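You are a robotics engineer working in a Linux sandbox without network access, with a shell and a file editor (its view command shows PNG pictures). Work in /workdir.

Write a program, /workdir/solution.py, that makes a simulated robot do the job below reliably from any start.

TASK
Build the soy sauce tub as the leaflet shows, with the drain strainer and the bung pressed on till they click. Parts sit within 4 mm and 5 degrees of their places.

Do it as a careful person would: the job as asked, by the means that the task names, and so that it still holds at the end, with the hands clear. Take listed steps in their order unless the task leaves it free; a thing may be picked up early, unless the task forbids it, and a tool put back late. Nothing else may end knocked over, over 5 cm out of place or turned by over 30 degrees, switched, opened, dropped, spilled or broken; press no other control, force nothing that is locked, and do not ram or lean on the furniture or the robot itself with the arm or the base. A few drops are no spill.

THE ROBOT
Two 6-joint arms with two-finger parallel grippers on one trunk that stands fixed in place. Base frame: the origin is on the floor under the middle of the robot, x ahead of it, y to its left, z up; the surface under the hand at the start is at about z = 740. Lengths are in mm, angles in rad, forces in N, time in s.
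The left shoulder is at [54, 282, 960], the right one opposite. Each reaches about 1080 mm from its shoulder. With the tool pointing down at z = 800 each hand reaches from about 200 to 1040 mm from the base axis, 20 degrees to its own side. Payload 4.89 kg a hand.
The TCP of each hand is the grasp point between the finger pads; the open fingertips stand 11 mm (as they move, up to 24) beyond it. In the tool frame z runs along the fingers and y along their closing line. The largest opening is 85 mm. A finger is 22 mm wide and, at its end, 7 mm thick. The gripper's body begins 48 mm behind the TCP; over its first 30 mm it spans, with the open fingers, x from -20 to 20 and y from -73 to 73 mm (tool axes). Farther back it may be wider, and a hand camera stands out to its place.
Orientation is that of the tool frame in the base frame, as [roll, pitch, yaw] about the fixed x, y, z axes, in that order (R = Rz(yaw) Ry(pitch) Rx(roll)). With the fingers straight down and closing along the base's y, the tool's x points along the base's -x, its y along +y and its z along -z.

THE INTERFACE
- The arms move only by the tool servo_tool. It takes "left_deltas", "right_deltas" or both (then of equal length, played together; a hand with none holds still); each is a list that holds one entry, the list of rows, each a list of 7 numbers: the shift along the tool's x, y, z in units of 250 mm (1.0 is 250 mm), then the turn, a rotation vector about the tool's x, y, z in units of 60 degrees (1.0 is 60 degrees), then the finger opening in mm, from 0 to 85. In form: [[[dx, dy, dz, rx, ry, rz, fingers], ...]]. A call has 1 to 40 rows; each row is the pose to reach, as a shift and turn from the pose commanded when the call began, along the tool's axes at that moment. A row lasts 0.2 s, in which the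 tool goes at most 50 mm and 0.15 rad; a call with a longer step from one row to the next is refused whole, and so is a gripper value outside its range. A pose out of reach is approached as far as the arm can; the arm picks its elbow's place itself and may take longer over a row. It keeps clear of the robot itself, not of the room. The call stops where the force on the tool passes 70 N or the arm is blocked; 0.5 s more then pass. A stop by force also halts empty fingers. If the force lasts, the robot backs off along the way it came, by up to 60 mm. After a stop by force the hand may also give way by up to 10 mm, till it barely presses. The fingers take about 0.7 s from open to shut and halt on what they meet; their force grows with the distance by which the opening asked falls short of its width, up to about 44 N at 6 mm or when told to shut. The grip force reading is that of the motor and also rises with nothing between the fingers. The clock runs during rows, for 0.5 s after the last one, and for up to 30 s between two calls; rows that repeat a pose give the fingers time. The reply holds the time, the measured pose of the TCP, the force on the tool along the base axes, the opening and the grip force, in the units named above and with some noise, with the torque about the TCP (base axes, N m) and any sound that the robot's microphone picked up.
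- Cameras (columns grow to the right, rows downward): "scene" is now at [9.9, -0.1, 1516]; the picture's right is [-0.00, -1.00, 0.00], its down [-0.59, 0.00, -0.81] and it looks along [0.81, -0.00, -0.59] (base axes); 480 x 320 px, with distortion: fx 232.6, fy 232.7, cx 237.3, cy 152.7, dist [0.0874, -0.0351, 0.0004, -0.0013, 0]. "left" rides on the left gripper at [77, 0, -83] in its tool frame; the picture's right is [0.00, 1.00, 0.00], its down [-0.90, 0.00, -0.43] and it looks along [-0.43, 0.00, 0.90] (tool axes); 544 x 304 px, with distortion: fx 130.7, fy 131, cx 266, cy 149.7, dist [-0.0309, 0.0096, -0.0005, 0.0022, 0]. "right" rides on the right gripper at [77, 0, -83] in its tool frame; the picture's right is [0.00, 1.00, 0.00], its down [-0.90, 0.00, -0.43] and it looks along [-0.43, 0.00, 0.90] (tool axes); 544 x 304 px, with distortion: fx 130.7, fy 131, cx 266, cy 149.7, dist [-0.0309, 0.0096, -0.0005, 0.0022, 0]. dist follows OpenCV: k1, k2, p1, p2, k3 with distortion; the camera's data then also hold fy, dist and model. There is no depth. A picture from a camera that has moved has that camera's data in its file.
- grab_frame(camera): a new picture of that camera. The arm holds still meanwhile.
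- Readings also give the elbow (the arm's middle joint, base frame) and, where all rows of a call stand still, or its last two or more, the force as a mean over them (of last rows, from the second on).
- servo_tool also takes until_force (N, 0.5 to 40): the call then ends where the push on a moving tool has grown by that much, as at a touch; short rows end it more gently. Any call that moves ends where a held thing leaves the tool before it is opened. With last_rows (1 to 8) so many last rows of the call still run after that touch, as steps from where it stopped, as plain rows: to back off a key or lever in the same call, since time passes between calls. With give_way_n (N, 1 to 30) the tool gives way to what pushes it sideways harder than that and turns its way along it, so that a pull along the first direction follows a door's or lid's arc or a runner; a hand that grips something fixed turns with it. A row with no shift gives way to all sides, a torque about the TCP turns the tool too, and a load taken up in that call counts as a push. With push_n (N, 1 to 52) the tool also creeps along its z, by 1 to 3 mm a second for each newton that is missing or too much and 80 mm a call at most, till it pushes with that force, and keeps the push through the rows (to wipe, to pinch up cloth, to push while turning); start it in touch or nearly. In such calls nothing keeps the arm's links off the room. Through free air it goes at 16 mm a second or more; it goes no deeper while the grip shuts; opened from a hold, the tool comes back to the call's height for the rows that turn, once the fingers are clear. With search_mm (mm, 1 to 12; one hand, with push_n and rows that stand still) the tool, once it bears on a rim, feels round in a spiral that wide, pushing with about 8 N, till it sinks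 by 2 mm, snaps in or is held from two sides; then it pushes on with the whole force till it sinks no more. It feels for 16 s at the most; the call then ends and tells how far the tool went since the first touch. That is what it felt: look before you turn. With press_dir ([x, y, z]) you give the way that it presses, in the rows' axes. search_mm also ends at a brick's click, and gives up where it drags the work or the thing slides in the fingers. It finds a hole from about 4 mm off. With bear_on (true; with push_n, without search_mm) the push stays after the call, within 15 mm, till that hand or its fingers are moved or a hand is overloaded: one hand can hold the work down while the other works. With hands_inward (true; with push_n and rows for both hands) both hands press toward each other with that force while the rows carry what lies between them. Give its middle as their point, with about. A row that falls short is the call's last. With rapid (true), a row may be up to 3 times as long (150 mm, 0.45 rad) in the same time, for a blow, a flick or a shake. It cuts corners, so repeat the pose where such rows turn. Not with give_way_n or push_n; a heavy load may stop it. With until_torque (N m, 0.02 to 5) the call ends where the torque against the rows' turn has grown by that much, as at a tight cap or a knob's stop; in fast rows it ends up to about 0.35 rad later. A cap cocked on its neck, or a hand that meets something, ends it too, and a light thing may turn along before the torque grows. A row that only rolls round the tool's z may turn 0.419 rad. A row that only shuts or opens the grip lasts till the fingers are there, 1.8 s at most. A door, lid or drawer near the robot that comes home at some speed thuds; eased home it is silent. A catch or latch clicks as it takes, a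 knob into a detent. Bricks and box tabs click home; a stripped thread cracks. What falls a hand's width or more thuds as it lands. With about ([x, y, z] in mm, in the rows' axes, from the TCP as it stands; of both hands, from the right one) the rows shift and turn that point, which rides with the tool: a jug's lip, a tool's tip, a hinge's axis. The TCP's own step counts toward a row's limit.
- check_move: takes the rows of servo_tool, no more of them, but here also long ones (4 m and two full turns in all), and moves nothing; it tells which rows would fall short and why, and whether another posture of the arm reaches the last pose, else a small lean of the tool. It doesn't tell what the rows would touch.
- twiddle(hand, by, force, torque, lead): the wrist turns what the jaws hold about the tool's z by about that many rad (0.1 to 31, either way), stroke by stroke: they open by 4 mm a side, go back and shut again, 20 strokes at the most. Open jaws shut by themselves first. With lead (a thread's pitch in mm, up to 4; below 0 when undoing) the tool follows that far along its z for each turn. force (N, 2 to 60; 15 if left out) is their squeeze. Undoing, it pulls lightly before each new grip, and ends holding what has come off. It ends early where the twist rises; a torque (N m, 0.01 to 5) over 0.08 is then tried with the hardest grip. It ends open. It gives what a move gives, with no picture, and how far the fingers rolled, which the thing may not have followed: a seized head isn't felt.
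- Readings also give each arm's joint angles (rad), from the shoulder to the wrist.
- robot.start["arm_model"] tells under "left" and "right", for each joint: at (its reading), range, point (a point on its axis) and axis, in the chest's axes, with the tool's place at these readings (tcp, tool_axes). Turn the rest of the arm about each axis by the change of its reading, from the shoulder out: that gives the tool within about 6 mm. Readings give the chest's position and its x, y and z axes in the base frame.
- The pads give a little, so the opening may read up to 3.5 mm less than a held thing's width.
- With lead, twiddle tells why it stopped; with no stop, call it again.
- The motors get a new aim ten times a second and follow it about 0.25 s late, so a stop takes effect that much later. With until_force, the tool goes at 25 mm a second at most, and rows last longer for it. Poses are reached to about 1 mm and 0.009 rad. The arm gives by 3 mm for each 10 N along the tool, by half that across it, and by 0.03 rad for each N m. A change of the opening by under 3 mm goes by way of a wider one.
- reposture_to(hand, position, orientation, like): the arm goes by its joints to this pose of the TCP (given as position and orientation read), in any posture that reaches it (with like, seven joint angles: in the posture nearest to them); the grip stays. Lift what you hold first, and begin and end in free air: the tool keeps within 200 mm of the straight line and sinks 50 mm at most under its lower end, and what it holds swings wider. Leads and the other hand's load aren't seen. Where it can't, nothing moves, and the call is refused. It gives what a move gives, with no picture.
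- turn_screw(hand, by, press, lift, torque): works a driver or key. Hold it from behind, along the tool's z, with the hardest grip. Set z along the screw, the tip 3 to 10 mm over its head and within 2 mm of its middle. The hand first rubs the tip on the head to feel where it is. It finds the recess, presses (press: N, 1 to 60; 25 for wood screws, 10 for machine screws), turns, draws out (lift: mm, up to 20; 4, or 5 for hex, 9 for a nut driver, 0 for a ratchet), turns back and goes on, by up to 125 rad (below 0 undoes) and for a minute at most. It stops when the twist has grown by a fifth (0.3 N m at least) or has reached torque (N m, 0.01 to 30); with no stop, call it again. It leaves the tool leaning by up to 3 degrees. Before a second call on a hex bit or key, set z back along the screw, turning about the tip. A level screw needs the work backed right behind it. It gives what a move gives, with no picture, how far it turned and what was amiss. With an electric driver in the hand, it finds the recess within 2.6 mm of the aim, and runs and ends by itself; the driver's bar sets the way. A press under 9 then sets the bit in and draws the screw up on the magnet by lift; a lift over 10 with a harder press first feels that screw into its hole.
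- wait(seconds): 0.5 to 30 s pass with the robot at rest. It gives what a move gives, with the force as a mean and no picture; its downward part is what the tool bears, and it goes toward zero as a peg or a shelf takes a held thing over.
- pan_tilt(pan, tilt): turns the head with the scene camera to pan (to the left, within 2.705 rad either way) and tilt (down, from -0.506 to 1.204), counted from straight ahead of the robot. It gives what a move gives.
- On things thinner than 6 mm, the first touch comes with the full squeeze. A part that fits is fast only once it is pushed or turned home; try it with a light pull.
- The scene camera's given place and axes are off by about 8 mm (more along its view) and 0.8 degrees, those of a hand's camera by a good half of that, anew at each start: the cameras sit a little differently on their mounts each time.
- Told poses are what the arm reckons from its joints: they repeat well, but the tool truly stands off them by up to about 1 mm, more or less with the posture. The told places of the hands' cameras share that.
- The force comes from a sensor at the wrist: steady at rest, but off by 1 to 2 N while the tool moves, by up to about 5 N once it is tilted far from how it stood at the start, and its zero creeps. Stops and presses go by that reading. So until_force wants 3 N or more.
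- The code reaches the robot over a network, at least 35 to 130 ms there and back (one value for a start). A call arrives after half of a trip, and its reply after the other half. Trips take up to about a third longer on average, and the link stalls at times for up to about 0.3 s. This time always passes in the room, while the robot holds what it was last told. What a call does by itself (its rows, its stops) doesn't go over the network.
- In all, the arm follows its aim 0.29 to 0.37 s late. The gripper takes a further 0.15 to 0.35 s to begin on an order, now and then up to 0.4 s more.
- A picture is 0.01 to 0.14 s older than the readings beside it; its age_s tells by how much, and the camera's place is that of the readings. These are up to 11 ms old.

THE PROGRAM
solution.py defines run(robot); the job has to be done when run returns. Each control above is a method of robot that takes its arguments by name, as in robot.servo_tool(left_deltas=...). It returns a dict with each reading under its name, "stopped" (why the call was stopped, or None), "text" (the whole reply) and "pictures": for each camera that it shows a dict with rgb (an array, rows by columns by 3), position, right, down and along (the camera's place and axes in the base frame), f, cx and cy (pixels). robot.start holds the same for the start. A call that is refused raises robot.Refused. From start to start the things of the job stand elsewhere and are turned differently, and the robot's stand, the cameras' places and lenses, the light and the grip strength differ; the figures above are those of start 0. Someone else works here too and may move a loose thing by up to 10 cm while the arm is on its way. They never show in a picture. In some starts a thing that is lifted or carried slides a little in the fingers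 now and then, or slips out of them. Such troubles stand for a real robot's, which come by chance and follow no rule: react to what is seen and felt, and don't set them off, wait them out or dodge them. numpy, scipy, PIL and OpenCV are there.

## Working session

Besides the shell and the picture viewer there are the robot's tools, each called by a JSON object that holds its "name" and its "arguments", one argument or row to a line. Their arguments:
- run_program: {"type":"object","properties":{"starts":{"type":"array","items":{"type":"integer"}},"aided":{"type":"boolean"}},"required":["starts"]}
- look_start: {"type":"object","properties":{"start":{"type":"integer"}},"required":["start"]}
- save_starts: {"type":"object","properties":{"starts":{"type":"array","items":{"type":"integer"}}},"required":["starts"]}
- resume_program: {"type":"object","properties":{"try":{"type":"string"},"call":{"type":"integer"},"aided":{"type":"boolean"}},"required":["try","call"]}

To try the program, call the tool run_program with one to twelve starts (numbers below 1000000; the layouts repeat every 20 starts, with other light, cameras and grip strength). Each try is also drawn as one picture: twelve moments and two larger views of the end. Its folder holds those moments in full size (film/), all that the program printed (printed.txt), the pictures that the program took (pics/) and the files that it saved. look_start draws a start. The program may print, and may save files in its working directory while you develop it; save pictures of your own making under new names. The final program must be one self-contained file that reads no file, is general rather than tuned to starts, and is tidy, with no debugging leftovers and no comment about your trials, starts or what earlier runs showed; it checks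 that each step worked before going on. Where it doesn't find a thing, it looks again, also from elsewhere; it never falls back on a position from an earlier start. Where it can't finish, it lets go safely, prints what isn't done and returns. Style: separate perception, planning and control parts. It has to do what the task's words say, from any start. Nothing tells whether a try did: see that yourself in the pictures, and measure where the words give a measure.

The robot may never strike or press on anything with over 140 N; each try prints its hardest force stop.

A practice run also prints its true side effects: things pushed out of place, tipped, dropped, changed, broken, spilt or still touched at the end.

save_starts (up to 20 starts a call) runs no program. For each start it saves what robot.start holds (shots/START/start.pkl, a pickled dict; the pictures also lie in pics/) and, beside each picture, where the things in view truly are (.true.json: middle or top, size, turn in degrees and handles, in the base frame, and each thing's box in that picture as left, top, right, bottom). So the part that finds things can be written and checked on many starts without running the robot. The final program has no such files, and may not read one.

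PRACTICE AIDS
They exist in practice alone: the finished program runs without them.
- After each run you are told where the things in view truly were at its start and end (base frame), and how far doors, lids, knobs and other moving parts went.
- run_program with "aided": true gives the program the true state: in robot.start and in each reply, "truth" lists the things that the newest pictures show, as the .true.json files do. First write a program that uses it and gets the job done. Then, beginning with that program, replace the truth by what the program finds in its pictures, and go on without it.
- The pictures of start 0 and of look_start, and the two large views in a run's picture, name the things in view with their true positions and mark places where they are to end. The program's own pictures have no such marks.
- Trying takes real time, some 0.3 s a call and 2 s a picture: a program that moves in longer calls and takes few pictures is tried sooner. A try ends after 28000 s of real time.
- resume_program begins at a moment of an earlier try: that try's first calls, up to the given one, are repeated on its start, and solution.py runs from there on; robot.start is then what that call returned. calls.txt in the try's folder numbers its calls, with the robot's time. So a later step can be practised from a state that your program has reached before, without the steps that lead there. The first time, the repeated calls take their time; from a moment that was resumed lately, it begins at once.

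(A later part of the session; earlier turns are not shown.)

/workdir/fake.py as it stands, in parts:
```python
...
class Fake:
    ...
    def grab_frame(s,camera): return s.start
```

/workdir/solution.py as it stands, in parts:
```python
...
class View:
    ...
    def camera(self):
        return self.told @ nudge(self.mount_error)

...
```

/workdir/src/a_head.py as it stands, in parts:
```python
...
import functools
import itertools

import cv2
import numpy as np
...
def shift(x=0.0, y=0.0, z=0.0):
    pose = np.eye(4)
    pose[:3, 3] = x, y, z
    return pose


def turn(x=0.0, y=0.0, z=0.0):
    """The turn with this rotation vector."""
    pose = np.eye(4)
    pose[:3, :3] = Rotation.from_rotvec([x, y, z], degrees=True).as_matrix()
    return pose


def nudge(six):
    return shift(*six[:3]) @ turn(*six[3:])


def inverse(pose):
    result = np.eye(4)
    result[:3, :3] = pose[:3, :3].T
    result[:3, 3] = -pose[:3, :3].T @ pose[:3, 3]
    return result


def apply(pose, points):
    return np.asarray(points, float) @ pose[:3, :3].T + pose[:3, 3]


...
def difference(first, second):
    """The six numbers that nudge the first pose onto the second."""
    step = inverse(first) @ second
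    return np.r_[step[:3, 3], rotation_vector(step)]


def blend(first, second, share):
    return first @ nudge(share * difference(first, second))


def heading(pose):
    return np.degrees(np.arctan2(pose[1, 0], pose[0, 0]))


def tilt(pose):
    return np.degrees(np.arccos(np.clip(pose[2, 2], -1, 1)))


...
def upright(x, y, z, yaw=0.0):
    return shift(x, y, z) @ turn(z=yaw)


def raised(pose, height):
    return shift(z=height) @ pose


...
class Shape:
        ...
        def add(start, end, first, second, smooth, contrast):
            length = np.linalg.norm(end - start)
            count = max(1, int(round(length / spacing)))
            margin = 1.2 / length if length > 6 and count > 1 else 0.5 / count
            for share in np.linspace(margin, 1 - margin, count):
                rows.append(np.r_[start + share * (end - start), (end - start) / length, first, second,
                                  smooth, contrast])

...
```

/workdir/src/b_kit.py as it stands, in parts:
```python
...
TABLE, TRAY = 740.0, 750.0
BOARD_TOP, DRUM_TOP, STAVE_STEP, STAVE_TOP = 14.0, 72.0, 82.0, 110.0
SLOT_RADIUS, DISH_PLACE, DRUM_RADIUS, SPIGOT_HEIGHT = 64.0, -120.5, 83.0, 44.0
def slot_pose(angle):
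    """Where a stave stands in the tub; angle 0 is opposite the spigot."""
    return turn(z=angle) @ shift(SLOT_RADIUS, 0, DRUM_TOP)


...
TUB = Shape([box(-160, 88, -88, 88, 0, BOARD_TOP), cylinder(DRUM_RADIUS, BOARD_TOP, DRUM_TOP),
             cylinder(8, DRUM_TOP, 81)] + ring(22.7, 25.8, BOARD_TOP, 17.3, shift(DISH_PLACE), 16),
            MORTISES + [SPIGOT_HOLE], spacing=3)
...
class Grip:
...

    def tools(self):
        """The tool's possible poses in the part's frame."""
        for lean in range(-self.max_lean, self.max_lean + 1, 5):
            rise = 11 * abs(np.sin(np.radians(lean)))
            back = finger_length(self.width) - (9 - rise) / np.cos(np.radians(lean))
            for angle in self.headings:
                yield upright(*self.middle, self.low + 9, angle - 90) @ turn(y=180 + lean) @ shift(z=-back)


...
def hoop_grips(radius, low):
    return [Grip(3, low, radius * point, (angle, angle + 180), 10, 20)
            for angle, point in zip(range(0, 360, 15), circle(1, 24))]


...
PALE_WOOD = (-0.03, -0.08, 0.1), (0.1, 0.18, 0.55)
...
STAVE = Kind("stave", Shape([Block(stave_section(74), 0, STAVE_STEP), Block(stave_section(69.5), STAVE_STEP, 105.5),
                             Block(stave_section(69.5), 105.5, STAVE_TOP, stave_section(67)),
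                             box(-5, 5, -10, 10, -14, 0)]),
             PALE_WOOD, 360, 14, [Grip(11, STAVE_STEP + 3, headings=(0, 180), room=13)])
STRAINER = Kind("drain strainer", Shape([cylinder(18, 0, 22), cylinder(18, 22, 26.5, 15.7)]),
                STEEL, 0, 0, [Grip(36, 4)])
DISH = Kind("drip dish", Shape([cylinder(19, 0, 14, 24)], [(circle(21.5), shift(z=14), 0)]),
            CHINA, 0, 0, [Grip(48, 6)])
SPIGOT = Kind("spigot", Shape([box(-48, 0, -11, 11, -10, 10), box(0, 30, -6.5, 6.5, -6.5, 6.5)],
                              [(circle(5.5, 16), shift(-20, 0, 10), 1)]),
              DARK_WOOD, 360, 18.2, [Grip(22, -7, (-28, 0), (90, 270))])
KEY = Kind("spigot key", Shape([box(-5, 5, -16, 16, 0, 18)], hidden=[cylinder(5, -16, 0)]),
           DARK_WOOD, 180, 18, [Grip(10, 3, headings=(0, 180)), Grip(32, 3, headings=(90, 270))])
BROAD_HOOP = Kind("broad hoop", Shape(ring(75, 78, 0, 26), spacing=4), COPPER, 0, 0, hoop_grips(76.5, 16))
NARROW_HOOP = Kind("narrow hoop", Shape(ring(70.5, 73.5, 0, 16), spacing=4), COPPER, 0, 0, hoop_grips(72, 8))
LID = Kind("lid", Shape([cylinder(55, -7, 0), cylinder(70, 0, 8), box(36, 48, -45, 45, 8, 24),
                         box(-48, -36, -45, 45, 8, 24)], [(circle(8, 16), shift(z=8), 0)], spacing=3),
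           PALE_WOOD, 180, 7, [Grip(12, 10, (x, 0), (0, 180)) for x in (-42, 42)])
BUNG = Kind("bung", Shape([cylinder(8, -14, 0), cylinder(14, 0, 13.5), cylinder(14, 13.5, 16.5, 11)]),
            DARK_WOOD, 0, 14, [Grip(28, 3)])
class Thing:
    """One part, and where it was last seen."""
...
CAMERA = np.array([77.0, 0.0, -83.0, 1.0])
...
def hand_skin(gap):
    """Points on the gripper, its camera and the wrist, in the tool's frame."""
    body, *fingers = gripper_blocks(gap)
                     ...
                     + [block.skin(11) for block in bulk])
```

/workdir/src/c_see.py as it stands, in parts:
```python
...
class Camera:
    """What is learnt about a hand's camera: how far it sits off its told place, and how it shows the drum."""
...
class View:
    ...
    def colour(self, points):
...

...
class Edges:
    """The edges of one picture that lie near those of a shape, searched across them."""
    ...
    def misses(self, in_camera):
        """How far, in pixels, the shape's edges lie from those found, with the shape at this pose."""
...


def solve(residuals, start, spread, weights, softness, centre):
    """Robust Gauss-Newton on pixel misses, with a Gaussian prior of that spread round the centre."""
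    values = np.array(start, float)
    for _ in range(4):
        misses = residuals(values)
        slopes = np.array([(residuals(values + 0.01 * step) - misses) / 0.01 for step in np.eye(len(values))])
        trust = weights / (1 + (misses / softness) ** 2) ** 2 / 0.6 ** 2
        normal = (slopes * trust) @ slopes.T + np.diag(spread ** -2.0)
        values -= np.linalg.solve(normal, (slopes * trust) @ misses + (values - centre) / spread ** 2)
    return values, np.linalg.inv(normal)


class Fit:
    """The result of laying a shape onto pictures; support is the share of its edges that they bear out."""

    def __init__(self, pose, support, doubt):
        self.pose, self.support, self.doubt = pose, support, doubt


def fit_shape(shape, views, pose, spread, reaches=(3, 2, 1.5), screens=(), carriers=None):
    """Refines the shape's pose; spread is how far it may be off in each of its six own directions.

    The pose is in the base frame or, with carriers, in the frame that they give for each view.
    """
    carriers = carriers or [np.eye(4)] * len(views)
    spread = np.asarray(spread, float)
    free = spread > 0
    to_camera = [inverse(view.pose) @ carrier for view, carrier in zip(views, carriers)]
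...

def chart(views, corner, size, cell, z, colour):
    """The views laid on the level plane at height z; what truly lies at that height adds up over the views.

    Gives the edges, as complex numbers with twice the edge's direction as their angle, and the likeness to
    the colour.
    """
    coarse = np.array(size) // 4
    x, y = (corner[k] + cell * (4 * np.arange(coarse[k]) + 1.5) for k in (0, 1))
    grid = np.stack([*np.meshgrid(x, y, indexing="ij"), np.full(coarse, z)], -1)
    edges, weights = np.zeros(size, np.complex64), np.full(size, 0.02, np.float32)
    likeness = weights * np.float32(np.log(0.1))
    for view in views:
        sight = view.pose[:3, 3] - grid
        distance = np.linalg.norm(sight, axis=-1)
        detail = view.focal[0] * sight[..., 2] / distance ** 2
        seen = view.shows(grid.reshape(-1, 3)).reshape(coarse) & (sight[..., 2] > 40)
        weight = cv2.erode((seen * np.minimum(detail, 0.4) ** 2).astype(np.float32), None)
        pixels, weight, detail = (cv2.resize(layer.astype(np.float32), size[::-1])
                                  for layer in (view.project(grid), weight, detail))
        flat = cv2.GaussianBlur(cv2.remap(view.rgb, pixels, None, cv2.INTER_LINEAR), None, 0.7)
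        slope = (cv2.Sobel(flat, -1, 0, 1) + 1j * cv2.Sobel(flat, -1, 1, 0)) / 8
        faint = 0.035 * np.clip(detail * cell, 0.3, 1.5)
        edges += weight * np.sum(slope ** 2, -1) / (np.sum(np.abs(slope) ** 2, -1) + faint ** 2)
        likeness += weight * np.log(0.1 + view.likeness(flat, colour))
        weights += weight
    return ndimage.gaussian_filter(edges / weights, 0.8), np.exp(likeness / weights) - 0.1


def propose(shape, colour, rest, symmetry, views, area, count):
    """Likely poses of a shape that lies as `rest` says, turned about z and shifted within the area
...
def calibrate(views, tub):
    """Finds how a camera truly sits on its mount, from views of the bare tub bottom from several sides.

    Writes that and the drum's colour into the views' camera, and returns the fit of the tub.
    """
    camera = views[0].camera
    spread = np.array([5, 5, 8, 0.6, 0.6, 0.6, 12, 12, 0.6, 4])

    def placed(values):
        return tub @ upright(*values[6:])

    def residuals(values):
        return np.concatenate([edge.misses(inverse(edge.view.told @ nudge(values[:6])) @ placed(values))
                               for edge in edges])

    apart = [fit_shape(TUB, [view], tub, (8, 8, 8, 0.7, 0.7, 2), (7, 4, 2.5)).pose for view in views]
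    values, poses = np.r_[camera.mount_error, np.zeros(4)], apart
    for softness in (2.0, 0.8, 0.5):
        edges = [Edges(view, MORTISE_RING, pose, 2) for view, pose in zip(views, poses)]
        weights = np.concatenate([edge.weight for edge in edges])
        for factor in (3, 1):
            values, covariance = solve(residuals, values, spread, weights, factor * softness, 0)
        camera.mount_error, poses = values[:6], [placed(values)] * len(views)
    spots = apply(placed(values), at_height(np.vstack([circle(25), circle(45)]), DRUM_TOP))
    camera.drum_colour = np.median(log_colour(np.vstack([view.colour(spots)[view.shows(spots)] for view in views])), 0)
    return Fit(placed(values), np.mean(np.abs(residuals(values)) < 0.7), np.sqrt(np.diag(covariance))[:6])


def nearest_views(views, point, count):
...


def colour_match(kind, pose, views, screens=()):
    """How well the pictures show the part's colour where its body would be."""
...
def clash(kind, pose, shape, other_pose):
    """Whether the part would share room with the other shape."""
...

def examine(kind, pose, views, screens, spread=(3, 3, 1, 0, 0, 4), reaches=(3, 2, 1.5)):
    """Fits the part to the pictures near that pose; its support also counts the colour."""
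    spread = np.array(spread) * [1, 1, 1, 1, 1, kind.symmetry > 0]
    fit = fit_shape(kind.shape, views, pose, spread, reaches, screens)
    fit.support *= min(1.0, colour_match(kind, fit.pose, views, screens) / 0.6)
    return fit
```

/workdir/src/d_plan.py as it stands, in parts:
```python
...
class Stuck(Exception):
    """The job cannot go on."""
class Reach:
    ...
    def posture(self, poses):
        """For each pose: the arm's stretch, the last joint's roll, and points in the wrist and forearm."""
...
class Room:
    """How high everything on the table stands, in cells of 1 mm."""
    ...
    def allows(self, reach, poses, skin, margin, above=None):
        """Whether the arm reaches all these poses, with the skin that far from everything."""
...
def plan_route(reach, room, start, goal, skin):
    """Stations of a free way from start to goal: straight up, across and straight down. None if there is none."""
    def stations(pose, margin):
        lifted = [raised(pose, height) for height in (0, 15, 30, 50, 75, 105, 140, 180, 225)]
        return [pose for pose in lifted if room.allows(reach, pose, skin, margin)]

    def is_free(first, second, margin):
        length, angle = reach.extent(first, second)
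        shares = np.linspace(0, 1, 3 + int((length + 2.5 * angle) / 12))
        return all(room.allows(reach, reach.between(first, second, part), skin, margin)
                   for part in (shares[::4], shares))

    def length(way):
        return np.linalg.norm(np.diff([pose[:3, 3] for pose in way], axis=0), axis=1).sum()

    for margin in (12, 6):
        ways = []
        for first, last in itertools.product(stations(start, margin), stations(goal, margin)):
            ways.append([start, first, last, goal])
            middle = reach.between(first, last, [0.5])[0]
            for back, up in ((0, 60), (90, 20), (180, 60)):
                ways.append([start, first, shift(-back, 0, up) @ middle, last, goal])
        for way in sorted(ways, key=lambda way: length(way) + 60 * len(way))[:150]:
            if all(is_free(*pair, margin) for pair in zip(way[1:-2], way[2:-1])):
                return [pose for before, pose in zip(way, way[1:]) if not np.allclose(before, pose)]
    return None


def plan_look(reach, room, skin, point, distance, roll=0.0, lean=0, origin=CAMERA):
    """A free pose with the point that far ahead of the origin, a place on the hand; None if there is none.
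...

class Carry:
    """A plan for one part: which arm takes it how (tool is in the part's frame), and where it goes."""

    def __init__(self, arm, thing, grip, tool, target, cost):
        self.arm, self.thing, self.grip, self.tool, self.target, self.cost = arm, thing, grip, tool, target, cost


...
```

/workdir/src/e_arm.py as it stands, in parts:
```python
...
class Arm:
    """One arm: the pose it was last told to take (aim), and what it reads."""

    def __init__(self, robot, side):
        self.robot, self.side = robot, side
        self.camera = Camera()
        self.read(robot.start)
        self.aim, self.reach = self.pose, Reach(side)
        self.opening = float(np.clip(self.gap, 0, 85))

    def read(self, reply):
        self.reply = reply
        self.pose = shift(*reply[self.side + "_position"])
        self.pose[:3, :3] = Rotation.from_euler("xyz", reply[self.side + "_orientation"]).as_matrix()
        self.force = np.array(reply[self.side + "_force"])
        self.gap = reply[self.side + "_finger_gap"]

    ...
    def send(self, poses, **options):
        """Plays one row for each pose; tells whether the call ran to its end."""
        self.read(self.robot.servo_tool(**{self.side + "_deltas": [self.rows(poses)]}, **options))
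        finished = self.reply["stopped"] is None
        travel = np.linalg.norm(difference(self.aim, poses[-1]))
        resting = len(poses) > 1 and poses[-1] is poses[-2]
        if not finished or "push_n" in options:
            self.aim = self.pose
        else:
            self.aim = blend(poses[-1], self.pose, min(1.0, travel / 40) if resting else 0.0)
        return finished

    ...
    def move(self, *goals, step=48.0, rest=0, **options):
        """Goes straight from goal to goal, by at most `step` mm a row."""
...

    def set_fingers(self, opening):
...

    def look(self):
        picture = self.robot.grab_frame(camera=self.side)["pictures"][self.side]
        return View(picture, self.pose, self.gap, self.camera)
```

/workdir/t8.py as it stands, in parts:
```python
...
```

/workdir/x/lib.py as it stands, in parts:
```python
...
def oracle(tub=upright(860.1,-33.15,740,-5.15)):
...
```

```bash
cd /workdir
python - <<'E'
s=open('src/c_see.py').read()
a=s.index('def fit_shape'); b=s.index('def chart')
s=s[:a]+'''def fit_shape(shape, views, pose, spread, reaches=(3, 2, 1.5), screens=(), about=None):
    """Refines the shape's pose. spread is how far it may be off in the six directions of its own frame, or
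    of the frame `about`; reaches are the search distances in pixels, one for each round."""
    about, spread = pose if about is None else about, np.asarray(spread, float)
    free, within = spread > 0, inverse(about) @ pose
    to_camera = [inverse(view.pose) for view in views]

    def placed(values):
        six = np.zeros(6)
        six[free] = values
        return about @ nudge(six) @ within

    def residuals(values):
        now = placed(values)
        return np.concatenate([edge.misses(frame @ now) for edge, frame in zip(edges, to_camera)])

    values = np.zeros(free.sum())
    for reach in reaches:
        edges = [Edges(view, shape, placed(values), reach, screens) for view in views]
        if sum(len(edge.weight) for edge in edges) < 12:
            return Fit(pose, 0.0)
        weights = np.concatenate([edge.weight for edge in edges])
        values = solve(residuals, values, spread[free], weights, 0.6 * reach)
    strong = np.concatenate([edge.strength for edge in edges]) > 0.05
    return Fit(placed(values), np.mean(strong & (np.abs(residuals(values)) < 0.7)))


'''+s[b:]
s=s.replace('''    def __init__(self, pose, support, doubt):
        self.pose, self.support, self.doubt = pose, support, doubt''','''    def __init__(self, pose, support):
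        self.pose, self.support = pose, support''')
s=s.replace('''def solve(residuals, start, spread, weights, softness, centre):
    """Robust Gauss-Newton on pixel misses, with a Gaussian prior of that spread round the centre."""''','''def solve(residuals, start, spread, weights, softness):
    """Robust Gauss-Newton on pixel misses, with a Gaussian prior of that spread round zero."""''')
s=s.replace("(values - centre) / spread","values / spread").replace("    return values, np.linalg.inv(normal)\n","    return values\n")
s=s.replace("values, covariance = solve(residuals, values, spread, weights, factor * softness, 0)","values = solve(residuals, values, spread, weights, factor * softness)")
s=s.replace(", np.sqrt(np.diag(covariance))[:6])",")")
a=s.index('def examine')
s=s[:a]+'''def examine(kind, pose, views, screens, spread=(3, 3, 0.3, 0, 0, 4), reaches=(3, 2, 1.5), about=None):
    """Fits the part to the pictures near that pose; its support also counts the colour."""
    fit = fit_shape(kind.shape, views, pose, spread, reaches, screens, about)
    fit.support *= min(1.0, colour_match(kind, fit.pose, views, screens) / 0.6)
    return fit


def examine_held(kind, pose, view, screens):
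    """Fits a part that should be at that pose in the fingers, but may have slid or swivelled between them."""
    pads = view.tool @ shift(z=14)
    best = examine(kind, pose, [view], screens, (1.5, 0.6, 1.2, 0.6, 1.2, 1.0), (3, 2, 1.5), pads)
    if best.support < 0.65:
        for sag, angle in itertools.product((0, 4, 8, 13), (0, -4, 4, -9, 9)):
            slid = raised(pads @ turn(y=angle) @ inverse(pads) @ pose, -sag)
            fit = examine(kind, slid, [view], screens, (2.5, 0.6, 2.5, 1.0, 3, 1.0), (3, 2, 1.5), pads)
            if fit.support > best.support + 0.06:
                best = fit
    return best


class Bench:
    """What is known of the tub and the parts on the table."""

    AREA = (560, 990, -620, 560)
    SURE = 0.5

    def __init__(self):
        self.tub, self.things = None, []

    def solids(self, without=None):
        return [(TUB, self.tub)] + [(thing.kind.shape, thing.pose) for thing in self.things if thing is not without]

    def room(self, without=None):
        return Room(self.solids(without))

    def loose(self, kind):
        return [thing for thing in self.things if thing.kind is kind and not thing.built_in]

    def set_tub(self, pose):
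        for thing in self.things:
            if thing.built_in:
                thing.pose = pose @ inverse(self.tub) @ thing.pose
        self.tub = pose

    def find_tub(self, views):
        """The best fit of the tub bottom anywhere on the table."""
        proposals = propose(TUB, PALE_WOOD, shift(z=TABLE), 360, views, self.AREA, 3)
        fits = [fit_shape(TUB, nearest_views(views, pose[:3, 3], 1), pose, (8, 8, 8, 0.7, 0.7, 3), (6, 3, 1.5))
                for _, pose in proposals]
        best = max(fits, key=lambda fit: fit.support)
        return Fit(upright(*best.pose[:2, 3], TABLE, heading(best.pose)), best.support)

    def check_tub(self, view, held=()):
        """Refines the tub's pose from one picture; tells whether the tub is still about where it was."""
        fit = fit_shape(TUB, [view], self.tub, (0.8, 0.8, 0, 0, 0, 0.4), (2.5, 1.5), self.solids()[1:] + list(held))
        note("tub", fit.support, difference(self.tub, fit.pose)[[0, 1, 5]])
        if fit.support >= self.SURE:
            self.set_tub(fit.pose)
        return fit.support >= self.SURE

    def find(self, kind, count, views, rests, area=AREA):
        """Adds up to so many parts of a kind that the pictures show, lying in one of the rests; gives them."""
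        solids, fits = self.solids(), []
        for rest in rests:
            for _, pose in propose(kind.shape, kind.colour, rest, kind.symmetry, views, area, 4 * count + 2):
                near = nearest_views(views, apply(pose, kind.core.mean(0)), 6)
                if colour_match(kind, pose, near) > 0.3 and not any(clash(kind, pose, *solid) for solid in solids):
                    fits.append((examine(kind, pose, near[:3], solids), near[:3]))
        found = []
        for fit, near in sorted(fits, key=lambda pair: -pair[0].support):
            if len(found) < count and fit.support > 0.4:
                solids = self.solids()
                if not any(clash(kind, fit.pose, *solid) for solid in solids):
                    fit = examine(kind, fit.pose, near, solids)
                    note("found", kind.name, fit.support, fit.pose[:3, 3], heading(fit.pose))
                    if fit.support >= self.SURE:
                        found.append(Thing(kind, fit.pose))
                        self.things.append(found[-1])
        return found
'''
open('src/c_see.py','w').write(s)

s=open('src/d_plan.py').read()
a=s.index('class Carry:')
s=s[:a]+'''class Step:
    """One part's way into the tub.

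    It ends at `place`, in the tub's frame. The hand brings it to the entry, which lies `aside` from the mouth
    of its seat, then to the mouth, and pushes it in by `depth` along `way` with up to `force`; all are in the
    part's frame. A hoop is let go `slide` above its place.
    """

    def __init__(self, name, kind, place, depth, force, way=(0, 0, -1), aside=(0, 0, 6), slide=0.0, clicks=False):
        self.name, self.kind, self.place, self.depth, self.force = name, kind, place, depth, force
        self.way, self.aside, self.slide, self.clicks = np.array(way, float), np.array(aside, float), slide, clicks

    def stations(self, tub):
        """The part's pose where it is let go, and the shifts from there to the mouth and to the entry."""
        target = raised(tub @ self.place, self.slide)
        mouth = -(self.depth + 3) * self.way
        return target, shift(*target[:3, :3] @ mouth), shift(*target[:3, :3] @ (mouth + self.aside))


def stave_steps(angles):
    """Each stave comes in from the side where no neighbour stands yet, the last one from outside."""
    steps, taken = [], set()
    for angle in angles:
        left, right = (angle + 30) % 360 in taken, (angle - 30) % 360 in taken
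        aside = (30, 0, 6) if left and right else (4, 18 * (right - left), 6)
        steps.append(Step(f"stave {len(steps) + 1}", STAVE, slot_pose(angle), 14, 10, aside=aside))
        taken.add(angle % 360)
    return steps


LEAFLET = [
    Step("drain strainer", STRAINER, shift(z=DRUM_TOP), 9, 9, clicks=True),
    Step("drip dish", DISH, shift(DISH_PLACE, 0, BOARD_TOP), 3.5, 4),
    Step("spigot", SPIGOT, shift(-DRUM_RADIUS, 0, SPIGOT_HEIGHT), 30, 4, way=(1, 0, 0), aside=(-8, 0, 0)),
    Step("spigot key", KEY, shift(-DRUM_RADIUS - 20, 0, SPIGOT_HEIGHT + 9), 16, 5),
    *stave_steps((0, -30, -60, -90, 30, 60, 90, 120, 150, 240, 210, 180)),
    Step("broad hoop", BROAD_HOOP, shift(z=DRUM_TOP), 14, 4, slide=STAVE_TOP - 14),
    Step("narrow hoop", NARROW_HOOP, shift(z=DRUM_TOP + STAVE_STEP), 7, 4, slide=STAVE_TOP - STAVE_STEP - 7),
    Step("lid", LID, shift(z=DRUM_TOP + STAVE_TOP), 7, 6),
    Step("bung", BUNG, shift(z=DRUM_TOP + STAVE_TOP + 8), 14, 9, clicks=True),
]


class Carry:
    """A plan for one part: which arm takes it with which grip (tool is in the part's frame), and by how much
    the part is turned on its place, as its symmetry allows."""

    def __init__(self, arm, thing, grip, tool, spin):
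        self.arm, self.thing, self.grip, self.tool, self.spin = arm, thing, grip, tool, spin

    def skin(self):
        return np.vstack([hand_skin(self.grip.width), apply(inverse(self.tool), self.thing.kind.skin)])

    def hover(self):
        """The pose from which the part is looked at, with the fingertips just above it."""
        pick = self.thing.pose @ self.tool
        lowest = apply(pick, hand_skin(self.grip.opening))[:, 2].min()
        return raised(pick, apply(self.thing.pose, self.thing.kind.skin)[:, 2].max() + 14 - lowest)


def carry_options(arm, thing, target, entry):
    """The ways in which the arm might carry the thing, judged by reach alone, as (cost, carry)."""
    kind, strain = thing.kind, arm.reach.strain
    spins = np.array([turn(z=angle) for angle in range(0, 360, kind.symmetry or 15)])
    for grip in kind.grips:
        tools = grip.tools
        picks, places = thing.pose @ tools, (target @ spins[:, None] @ tools).reshape(-1, 4, 4)
        costs = strain(picks) + strain(shift(z=45) @ picks) + np.degrees(np.arccos(np.clip(-tools[:, 2, 2], -1, 1))) / 2
        costs += np.maximum(65 - np.linalg.norm((tools @ CAMERA)[:, :2] - grip.middle, axis=1), 0) / 3
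        costs += 0.1 * max(0, -arm.reach.sign * thing.pose[1, 3])
        rolls = [arm.reach.posture(poses)[1] for poses in (arm.aim[None], picks, places)]
        costs = np.tile(costs + np.abs(rolls[1] - rolls[0]) / 40, len(spins))
        costs += np.abs(np.tile(rolls[1], len(spins)) - rolls[2]) / 40
        costs += strain(places) + strain(shift(z=30) @ entry @ places)
        for index in np.argsort(costs)[:min(1200 // len(kind.grips), np.isfinite(costs).sum())]:
            yield costs[index], Carry(arm, thing, grip, tools[index % len(tools)], spins[index // len(tools)])


def plan_carry(arms, bench, things, target, mouth, entry):
    """The easiest carry of one of the things to the target, with the hand clear of everything on the way.

    Things that lie far from both arms are preferred, as they get harder to use the fuller the tub is.
    """
    trials, room_without = [], functools.lru_cache(3)(bench.room)
    for thing in things:
        far = min(np.linalg.norm((thing.pose[:3, 3] - arm.reach.root)[:2]) for arm in arms)
        for cost, carry in itertools.chain(*(carry_options(arm, thing, target, entry) for arm in arms)):
            trials += [(cost + penalty - 0.2 * far, margin, carry) for margin, penalty in ((5, 0), (2, 8), (1, 20))]
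    room, refused = bench.room(), set()
    at_target = room_without(things[0]) if len(things) == 1 else room
    for _, margin, carry in sorted(trials, key=lambda trial: trial[0]):
        reach, grip, place = carry.arm.reach, carry.grip, target @ carry.spin @ carry.tool
        way_in = [place, mouth @ place, blend(mouth @ place, entry @ place, 0.5), entry @ place]
        if (carry not in refused and at_target.allows(reach, place, hand_skin(grip.release), margin, 1)
                and at_target.allows(reach, way_in, hand_skin(grip.width), margin, 1)):
            pick, around = carry.thing.pose @ carry.tool, room_without(carry.thing)
            if around.allows(reach, pick, hand_skin(grip.opening), margin, 1):
                if (plan_route(reach, around, pick, entry @ place, carry.skin())
                        and plan_route(reach, room, carry.arm.aim, carry.hover(), hand_skin(grip.opening))):
                    return carry
                refused.add(carry)
                if len(refused) > 25:
                    break
    return None
'''
s=s.replace('''        for way in sorted(ways, key=lambda way: length(way) + 60 * len(way))[:150]:
            if all(is_free(*pair, margin) for pair in zip(way[1:-2], way[2:-1])):
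''','''        ways.sort(key=lambda way: length(way) + 60 * len(way))
        for way in ways[:12] + ways[12::len(ways) // 30 + 1]:
            if all(is_free(*pair, margin) for pair in zip(way[1:-2], way[2:-1])):
''')
open('src/d_plan.py','w').write(s)

s=open('src/b_kit.py').read()
s=s.replace('''    def tools(self):
        """The tool's possible poses in the part's frame."""
        for lean''','''    @functools.cached_property
    def tools(self):
        """The tool's possible poses in the part's frame."""
        tools = []
        for lean''')
s=s.replace('''            for angle in self.headings:
                yield upright(*self.middle, self.low + 9, angle - 90) @ turn(y=180 + lean) @ shift(z=-back)
''','''            tools += [upright(*self.middle, self.low + 9, angle - 90) @ turn(y=180 + lean) @ shift(z=-back)
                      for angle in self.headings]
        return np.array(tools)
''')
s=s.replace("hoop_grips(72, 8)","hoop_grips(72, 9)")
open('src/b_kit.py','w').write(s)

s=open('src/e_arm.py').read()
s=s.replace('''    def __init__(self, robot, side):
        self.robot, self.side = robot, side
''','''    def __init__(self, robot, side, sounds):
        self.robot, self.side, self.sounds = robot, side, sounds
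''')
s=s.replace('''    def read(self, reply):
        self.reply = reply
''','''    def listen(self, reply):
        for heard in re.findall(r"heard: (.*)", reply["text"]):
            self.sounds += re.findall(r"\\w+", heard)
            note("heard", heard)
        return reply

    def read(self, reply):
        self.reply = self.listen(reply)
''')
s=s.replace('''        picture = self.robot.grab_frame(camera=self.side)["pictures"][self.side]
''','''        picture = self.listen(self.robot.grab_frame(camera=self.side))["pictures"][self.side]
        keep_view(self, picture)
''')
s=s.replace('''        finished = self.reply["stopped"] is None
''','''        finished = self.reply["stopped"] is None
        note_stop(self)
''')
open('src/e_arm.py','w').write(s)
s=open('src/a_head.py').read()
s=s.replace("import itertools\n","import itertools\nimport re\n")
open('src/a_head.py','w').write(s)
E
cat > src/f_job.py <<'E'


# ======================================================================================================
# The job
# ======================================================================================================

class Lost(Exception):
    """The part at hand is not where it was thought to be."""


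class Job:
    KIT = ((LID, 1), (BROAD_HOOP, 1), (NARROW_HOOP, 1), (DISH, 1), (BUNG, 1), (SPIGOT, 1), (STRAINER, 1), (KEY, 1),
           (STAVE, 12))
    VIEWS = {"right": ((700, -350), (870, -350), (820, -40)), "left": ((700, 300), (870, 330), (870, 150), (700, 130))}
    MORE_VIEWS = ((620, -200), (780, -480), (920, -200), (620, 0), (780, 240), (620, 420), (920, 440), (940, 60))
    POKES = ((0, 0), (0, 1.4), (0, -1.4), (1.3, 0), (-1.3, 0), (1.3, 1.8), (-1.3, -1.8), (1.3, -1.8), (-1.3, 1.8),
             (0, 3), (0, -3))

    def __init__(self, robot):
        self.sounds, self.bench = [], Bench()
        self.arms = [Arm(robot, side, self.sounds) for side in ("right", "left")]
        self.parked = set()

    # Getting about ------------------------------------------------------------------------------------

    def travel(self, arm, goal, room, skin=None, rest=1):
        """Takes the arm to the goal on a free way; tells whether it got there."""
        skin = hand_skin(round(arm.opening)) if skin is None else skin
        way = plan_route(arm.reach, room, arm.aim, goal, skin)
        if way is None:
            raise Stuck(f"the {arm.side} arm finds no free way")
        self.parked.discard(arm)
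        return arm.move(*way, rest=rest) and np.linalg.norm(difference(goal, arm.pose)) < 5

    def park(self, arm, room):
        if arm not in self.parked:
            self.travel(arm, shift(500, 480 * arm.reach.sign, 1020) @ turn(y=180), room, rest=0)
            self.parked.add(arm)

    def make_way(self, arm, room):
        for other in self.arms:
            if other is not arm:
                self.park(other, room)

    def look_at(self, arm, room, point, distance=250, **how):
        """A picture of the point, in a list; the list is empty where the arm can't get a view of it."""
        pose = plan_look(arm.reach, room, hand_skin(85), np.array(point, float), distance, **how)
        if pose is None:
            return []
        self.make_way(arm, room)
        arm.opening = 85
        self.travel(arm, pose, room)
        return [arm.look()]

    def arm_near(self, point):
        return self.arms[int(point[1] > 0)]

    # Finding things -----------------------------------------------------------------------------------

    def survey(self):
        """Finds the tub, calibrates both cameras on it and finds the parts."""
        high, views = Room([], TRAY + 130), []
        for arm in self.arms:
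            for point in self.VIEWS[arm.side]:
                views += self.look_at(arm, high, (*point, TRAY))
            if self.bench.tub is None:
                self.locate_tub(views[-1:], high)
            views += self.calibrate(arm, high)
        for point in self.MORE_VIEWS:
            for kind, count in self.KIT:
                if len(self.bench.loose(kind)) < count:
                    self.bench.find(kind, count - len(self.bench.loose(kind)), views, [raised(kind.laid_out, TRAY)])
            if len(self.bench.things) == sum(count for _, count in self.KIT):
                return
            views += self.look_at(self.arm_near(point), high, (*point, TRAY))

    def locate_tub(self, views, room):
        for point in ((760, -120), (760, 80), (900, -120), (900, 80), None):
            fit = self.bench.find_tub(views)
            note("tub found", fit.support, fit.pose[:2, 3], heading(fit.pose))
            if fit.support >= Bench.SURE:
                return self.bench.set_tub(fit.pose)
            if point:
                views = self.look_at(self.arm_near(point), room, (*point, TRAY)) or views
        raise Stuck("the tub bottom is nowhere to be seen")

    def calibrate(self, arm, room):
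        for _ in range(3):
            views = []
            for roll, lean in ((0, 40), (-80, 15), (0, 15), (80, 15)):
                views += self.look_at(arm, room, apply(self.bench.tub, (0, 0, DRUM_TOP)), 90, roll=roll, lean=lean,
                                      origin=np.zeros(3))
            fit = calibrate(views, self.bench.tub)
            note("calibrated", fit.support, arm.camera.mount_error, fit.pose[:3, 3], heading(fit.pose))
            if fit.support > 0.8:
                self.bench.set_tub(upright(*fit.pose[:2, 3], TABLE, heading(fit.pose)))
                return views
            arm.camera = Camera()
            self.locate_tub(self.look_at(arm, room, self.bench.tub[:3, 3]), room)
        raise Stuck(f"the {arm.side} camera can't be calibrated on the tub bottom")

    def find_again(self, kind, near):
        """Looks for a part round the point where it was last known, then over the whole table."""
        room, views = Room(self.bench.solids(), TRAY + 40), []
        rests = [raised(kind.laid_out, level) for level in (TRAY, TABLE)]
        x, y = near[:2]
        rounds = [[(x - 50, y - 45), (x + 20, y + 45)], [(x - 110, y + 70), (x + 70, y - 70)],
                  self.VIEWS["left"], self.VIEWS["right"], self.MORE_VIEWS[:4], self.MORE_VIEWS[4:]]
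        for points in rounds:
            for point in points:
                arm = self.arm_near(near if points in rounds[:2] else point)
                views += self.look_at(arm, room, (*point, TRAY), 270)
            if self.bench.find(kind, 1, views, rests):
                return
        raise Stuck(f"a {kind.name} is nowhere to be seen")

    # Handling one part --------------------------------------------------------------------------------

    def pick(self, carry):
        arm, thing, grip = carry.arm, carry.thing, carry.grip
        room = self.bench.room()
        self.make_way(arm, room)
        arm.opening = grip.opening
        self.travel(arm, carry.hover(), room)
        fit = examine(thing.kind, thing.pose, [arm.look()], self.bench.solids(thing), (2, 2, 0.3, 0, 0, 2))
        note("before pick", fit.support, difference(thing.pose, fit.pose))
        if fit.support < 0.4:
            raise Lost
        thing.pose = fit.pose
        pick = thing.pose @ carry.tool
        if not arm.move(raised(pick, carry.hover()[2, 3] - pick[2, 3] - 12), pick, step=10, rest=1, until_force=8):
            raise Lost
        arm.set_fingers(0)
        note("gripped", arm.gap, arm.pose[:3, 3] - pick[:3, 3], arm.force)
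        if abs(arm.gap - grip.width) > min(3.0, 0.6 * grip.width):
            arm.set_fingers(grip.opening)
            raise Lost
        carry.tool = inverse(thing.pose) @ arm.pose

    def check_hold(self, carry):
        if carry.arm.gap < 0.4 * carry.grip.width:
            carry.thing.pose = carry.arm.pose @ inverse(carry.tool)
            note("DROPPED", carry.thing.pose[:3, 3], carry.arm.reply["text"][-300:])
            raise Lost

    def bring(self, carry, step):
        """Carries the part to its entry, and measures there where the tub is and how the part sits in the hand."""
        arm, thing = carry.arm, carry.thing
        target, _, entry = step.stations(self.bench.tub)
        arrived = self.travel(arm, entry @ target @ carry.spin @ carry.tool, self.bench.room(thing), carry.skin())
        self.check_hold(carry)
        if not arrived:
            raise Stuck(f"the {arm.side} arm was stopped on its way to the tub")
        self.measure(carry)

    def measure(self, carry):
        arm, thing = carry.arm, carry.thing
        view, expected = arm.look(), arm.pose @ inverse(carry.tool)
        fit = examine_held(thing.kind, expected, view, self.bench.solids(thing))
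        note("in hand", fit.support, difference(expected, fit.pose))
        thing.pose = fit.pose if fit.support > 0.4 else expected
        carry.tool = inverse(thing.pose) @ arm.pose
        if not self.bench.check_tub(view):
            note("TUB MOVED?")

    def seat(self, carry, step):
        """Pushes the part into its seat, trying round about where it meets the rim; tells whether it is in."""
        arm = carry.arm
        for count, poke in enumerate(self.POKES):
            target, mouth, _ = step.stations(self.bench.tub)
            way = target[:3, :3] @ step.way
            sideways = np.cross(way, target[:3, 1]) * poke[0] + target[:3, 1] * poke[1]
            place = shift(*sideways) @ target @ carry.spin @ carry.tool
            if count == 0:
                arm.move(mouth @ place, step=8, rest=1, until_force=6)
            else:
                arm.move(mouth @ place, step=8, rest=1)
            note("mouth", arm.pose[:3, 3] - (mouth @ place)[:3, 3], arm.force)
            for force in (step.force, 1.7 * step.force):
                arm.move(shift(*way * (0 if step.slide else 8)) @ place, step=5, until_force=force)
                self.check_hold(carry)
                short = (place[:3, 3] - arm.pose[:3, 3]) @ way
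                note("seat", count, force, short, arm.pose[:3, 3] - place[:3, 3], arm.force)
                if short < 2.2:
                    return True
                if short > step.depth - 0.4:
                    break
            if count % 3 == 0:
                arm.move(shift(*way * -6) @ mouth @ place, step=8, rest=1)
                self.measure(carry)
        return False

    def let_go(self, carry):
        arm, thing = carry.arm, carry.thing
        thing.pose = arm.pose @ inverse(carry.tool)
        arm.set_fingers(carry.grip.release)
        arm.move(carry.hover(), step=15, rest=1)

    def build_in(self, step):
        """Does one step of the leaflet."""
        for _ in range(5):
            if not self.bench.loose(step.kind):
                self.find_again(step.kind, self.bench.tub[:3, 3])
            carry = plan_carry(self.arms, self.bench, self.bench.loose(step.kind), *step.stations(self.bench.tub))
            if carry is None:
                raise Stuck(f"no hand can bring the {step.kind.name} to its place")
            thing = carry.thing
            note("==", step.name, carry.arm.side, thing.pose[:2, 3], 180 - tilt(carry.tool), carry.arm.reply["time_s"])
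            try:
                self.pick(carry)
                self.bring(carry, step)
                if not self.seat(carry, step):
                    raise Stuck(f"the {step.name} won't go in")
                self.let_go(carry)
                thing.pose, thing.built_in = self.bench.tub @ step.place @ carry.spin, True
                fit = examine(thing.kind, thing.pose, [carry.arm.look()], self.bench.solids(thing), (1, 1, 1, 1, 1, 1))
                note("after", fit.support, difference(thing.pose, fit.pose))
                return
            except Lost:
                self.bench.things.remove(thing)
                self.find_again(thing.kind, thing.pose[:3, 3])
        raise Stuck(f"the {step.name} can't be got hold of")

    def run(self):
        to_do = list(LEAFLET)
        try:
            self.survey()
            while to_do:
                self.build_in(to_do[0])
                to_do.pop(0)
            for arm in self.arms:
                self.park(arm, self.bench.room())
            print("The tub is built.")
        except Stuck as trouble:
            print(f"Stopped: {trouble}. Not done: {', '.join(step.name for step in to_do)}.")
E
cat > src/z_run.py <<'E'


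def run(robot):
    Job(robot).run()
E
cat > src/y_dbg.py <<'E'


import pickle
np.set_printoptions(precision=1, suppress=True, linewidth=170)
VIEW_COUNT = itertools.count()


def note(*items):
    with open("log.txt", "a") as file:
        print(*["%.2f" % item if isinstance(item, (float, np.floating)) else item for item in items], file=file)


def note_stop(arm):
    stop = arm.reply["stopped"]
    if stop and "as much as was asked" not in stop:
        note("STOP", stop, arm.force)


def keep_view(arm, picture):
    number = next(VIEW_COUNT)
    note("  view", number, arm.reply["time_s"])
    pickle.dump(dict(picture, tool=arm.pose, gap=arm.gap, side=arm.side, camera=vars(arm.camera)), open(f"v{number}.pkl", "wb"))
E
cat > sim.py <<'E'
"""planning check with a kinematic robot and true positions"""
import os,sys,time,json; sys.path.insert(0,'/workdir'); from fake import Fake
exec(open('/workdir/solution.py').read()); exec(open('/workdir/x/lib.py').read()); os.makedirs('/tmp/f',exist_ok=True)
LOG=[]
note=lambda *a:LOG.append(a); keep_view=lambda *a:None
examine=lambda k,p,*a:Fit(p,1); examine_held=examine; Bench.check_tub=lambda *a:True; Arm.look=lambda s:None
_pc=plan_carry
def plan_carry(*a):
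    global CUR,SLOW; t=time.time(); CUR=_pc(*a); SLOW=max(SLOW,time.time()-t); return CUR
_sf=Arm.set_fingers
def sf(s,o): _sf(s,o); s.gap=max(o,CUR.grip.width)
Arm.set_fingers=sf; Job.check_hold=lambda *a:None
_seat=Job.seat
def seat(s,c,st):
    r=_seat(s,c,st); c.arm.move(st.stations(s.bench.tub)[0]@c.spin@c.tool); return r
Job.seat=seat
for st in map(int,sys.argv[1:]):
    t=json.load(open(f'/workdir/shots/{st}/pics/000_scene.true.json'))['things'][0]
    tub,T=oracle(upright(*t['centre'][:2],740,t['yaw']+90)@shift(36))
    def survey(s): s.bench.tub,s.bench.things=tub,T
    Job.survey=survey; r=Fake(st); LOG.clear(); SLOW=0; t0=time.process_time(); run(r)
    print(st,tub[:2,3],t['yaw']+90,'sim %.0f cpu %.0f slowest %.1f'%(r.t,time.process_time()-t0,SLOW),' '.join('%s%.0f'%(l[2][0],l[4])+('(%d%d)'%(l[3][0]>860,round((l[3][1]-115)/48)) if 'stave' in l[1] else '') for l in LOG if l[0]=='=='))
E
./build.sh; python sim.py 2 0 12
```

```text
1307 solution.py
The tub is built.
2 [859.86 -33.14] -5.0 sim 374 cpu 6 slowest 0.4 r10 l0 r0 r0 r50(00) r40(01) l45(02) l40(03) l45(13) l40(10) l15(14) l35(11) l0(15) l15(04) l10(05) l0(12) r0 r0 l30 l20
The tub is built.
0 [871.56 -30.37] 9.0 sim 384 cpu 6 slowest 0.6 r10 l0 r0 r0 l45(13) r40(00) r40(01) l40(02) l40(10) l25(12) l15(14) l40(11) l5(15) l20(03) l15(04) l5(05) r0 r0 l25 l25
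The tub is built.
12 [826. -73.] 0.0 sim 383 cpu 6 slowest 0.3 r0 l0 r0 r0 l45(13) r40(00) r40(01) l40(02) l40(10) l15(14) l40(11) l5(15) l5(12) l15(03) l10(04) l5(05) r0 r0 l20 l20
```

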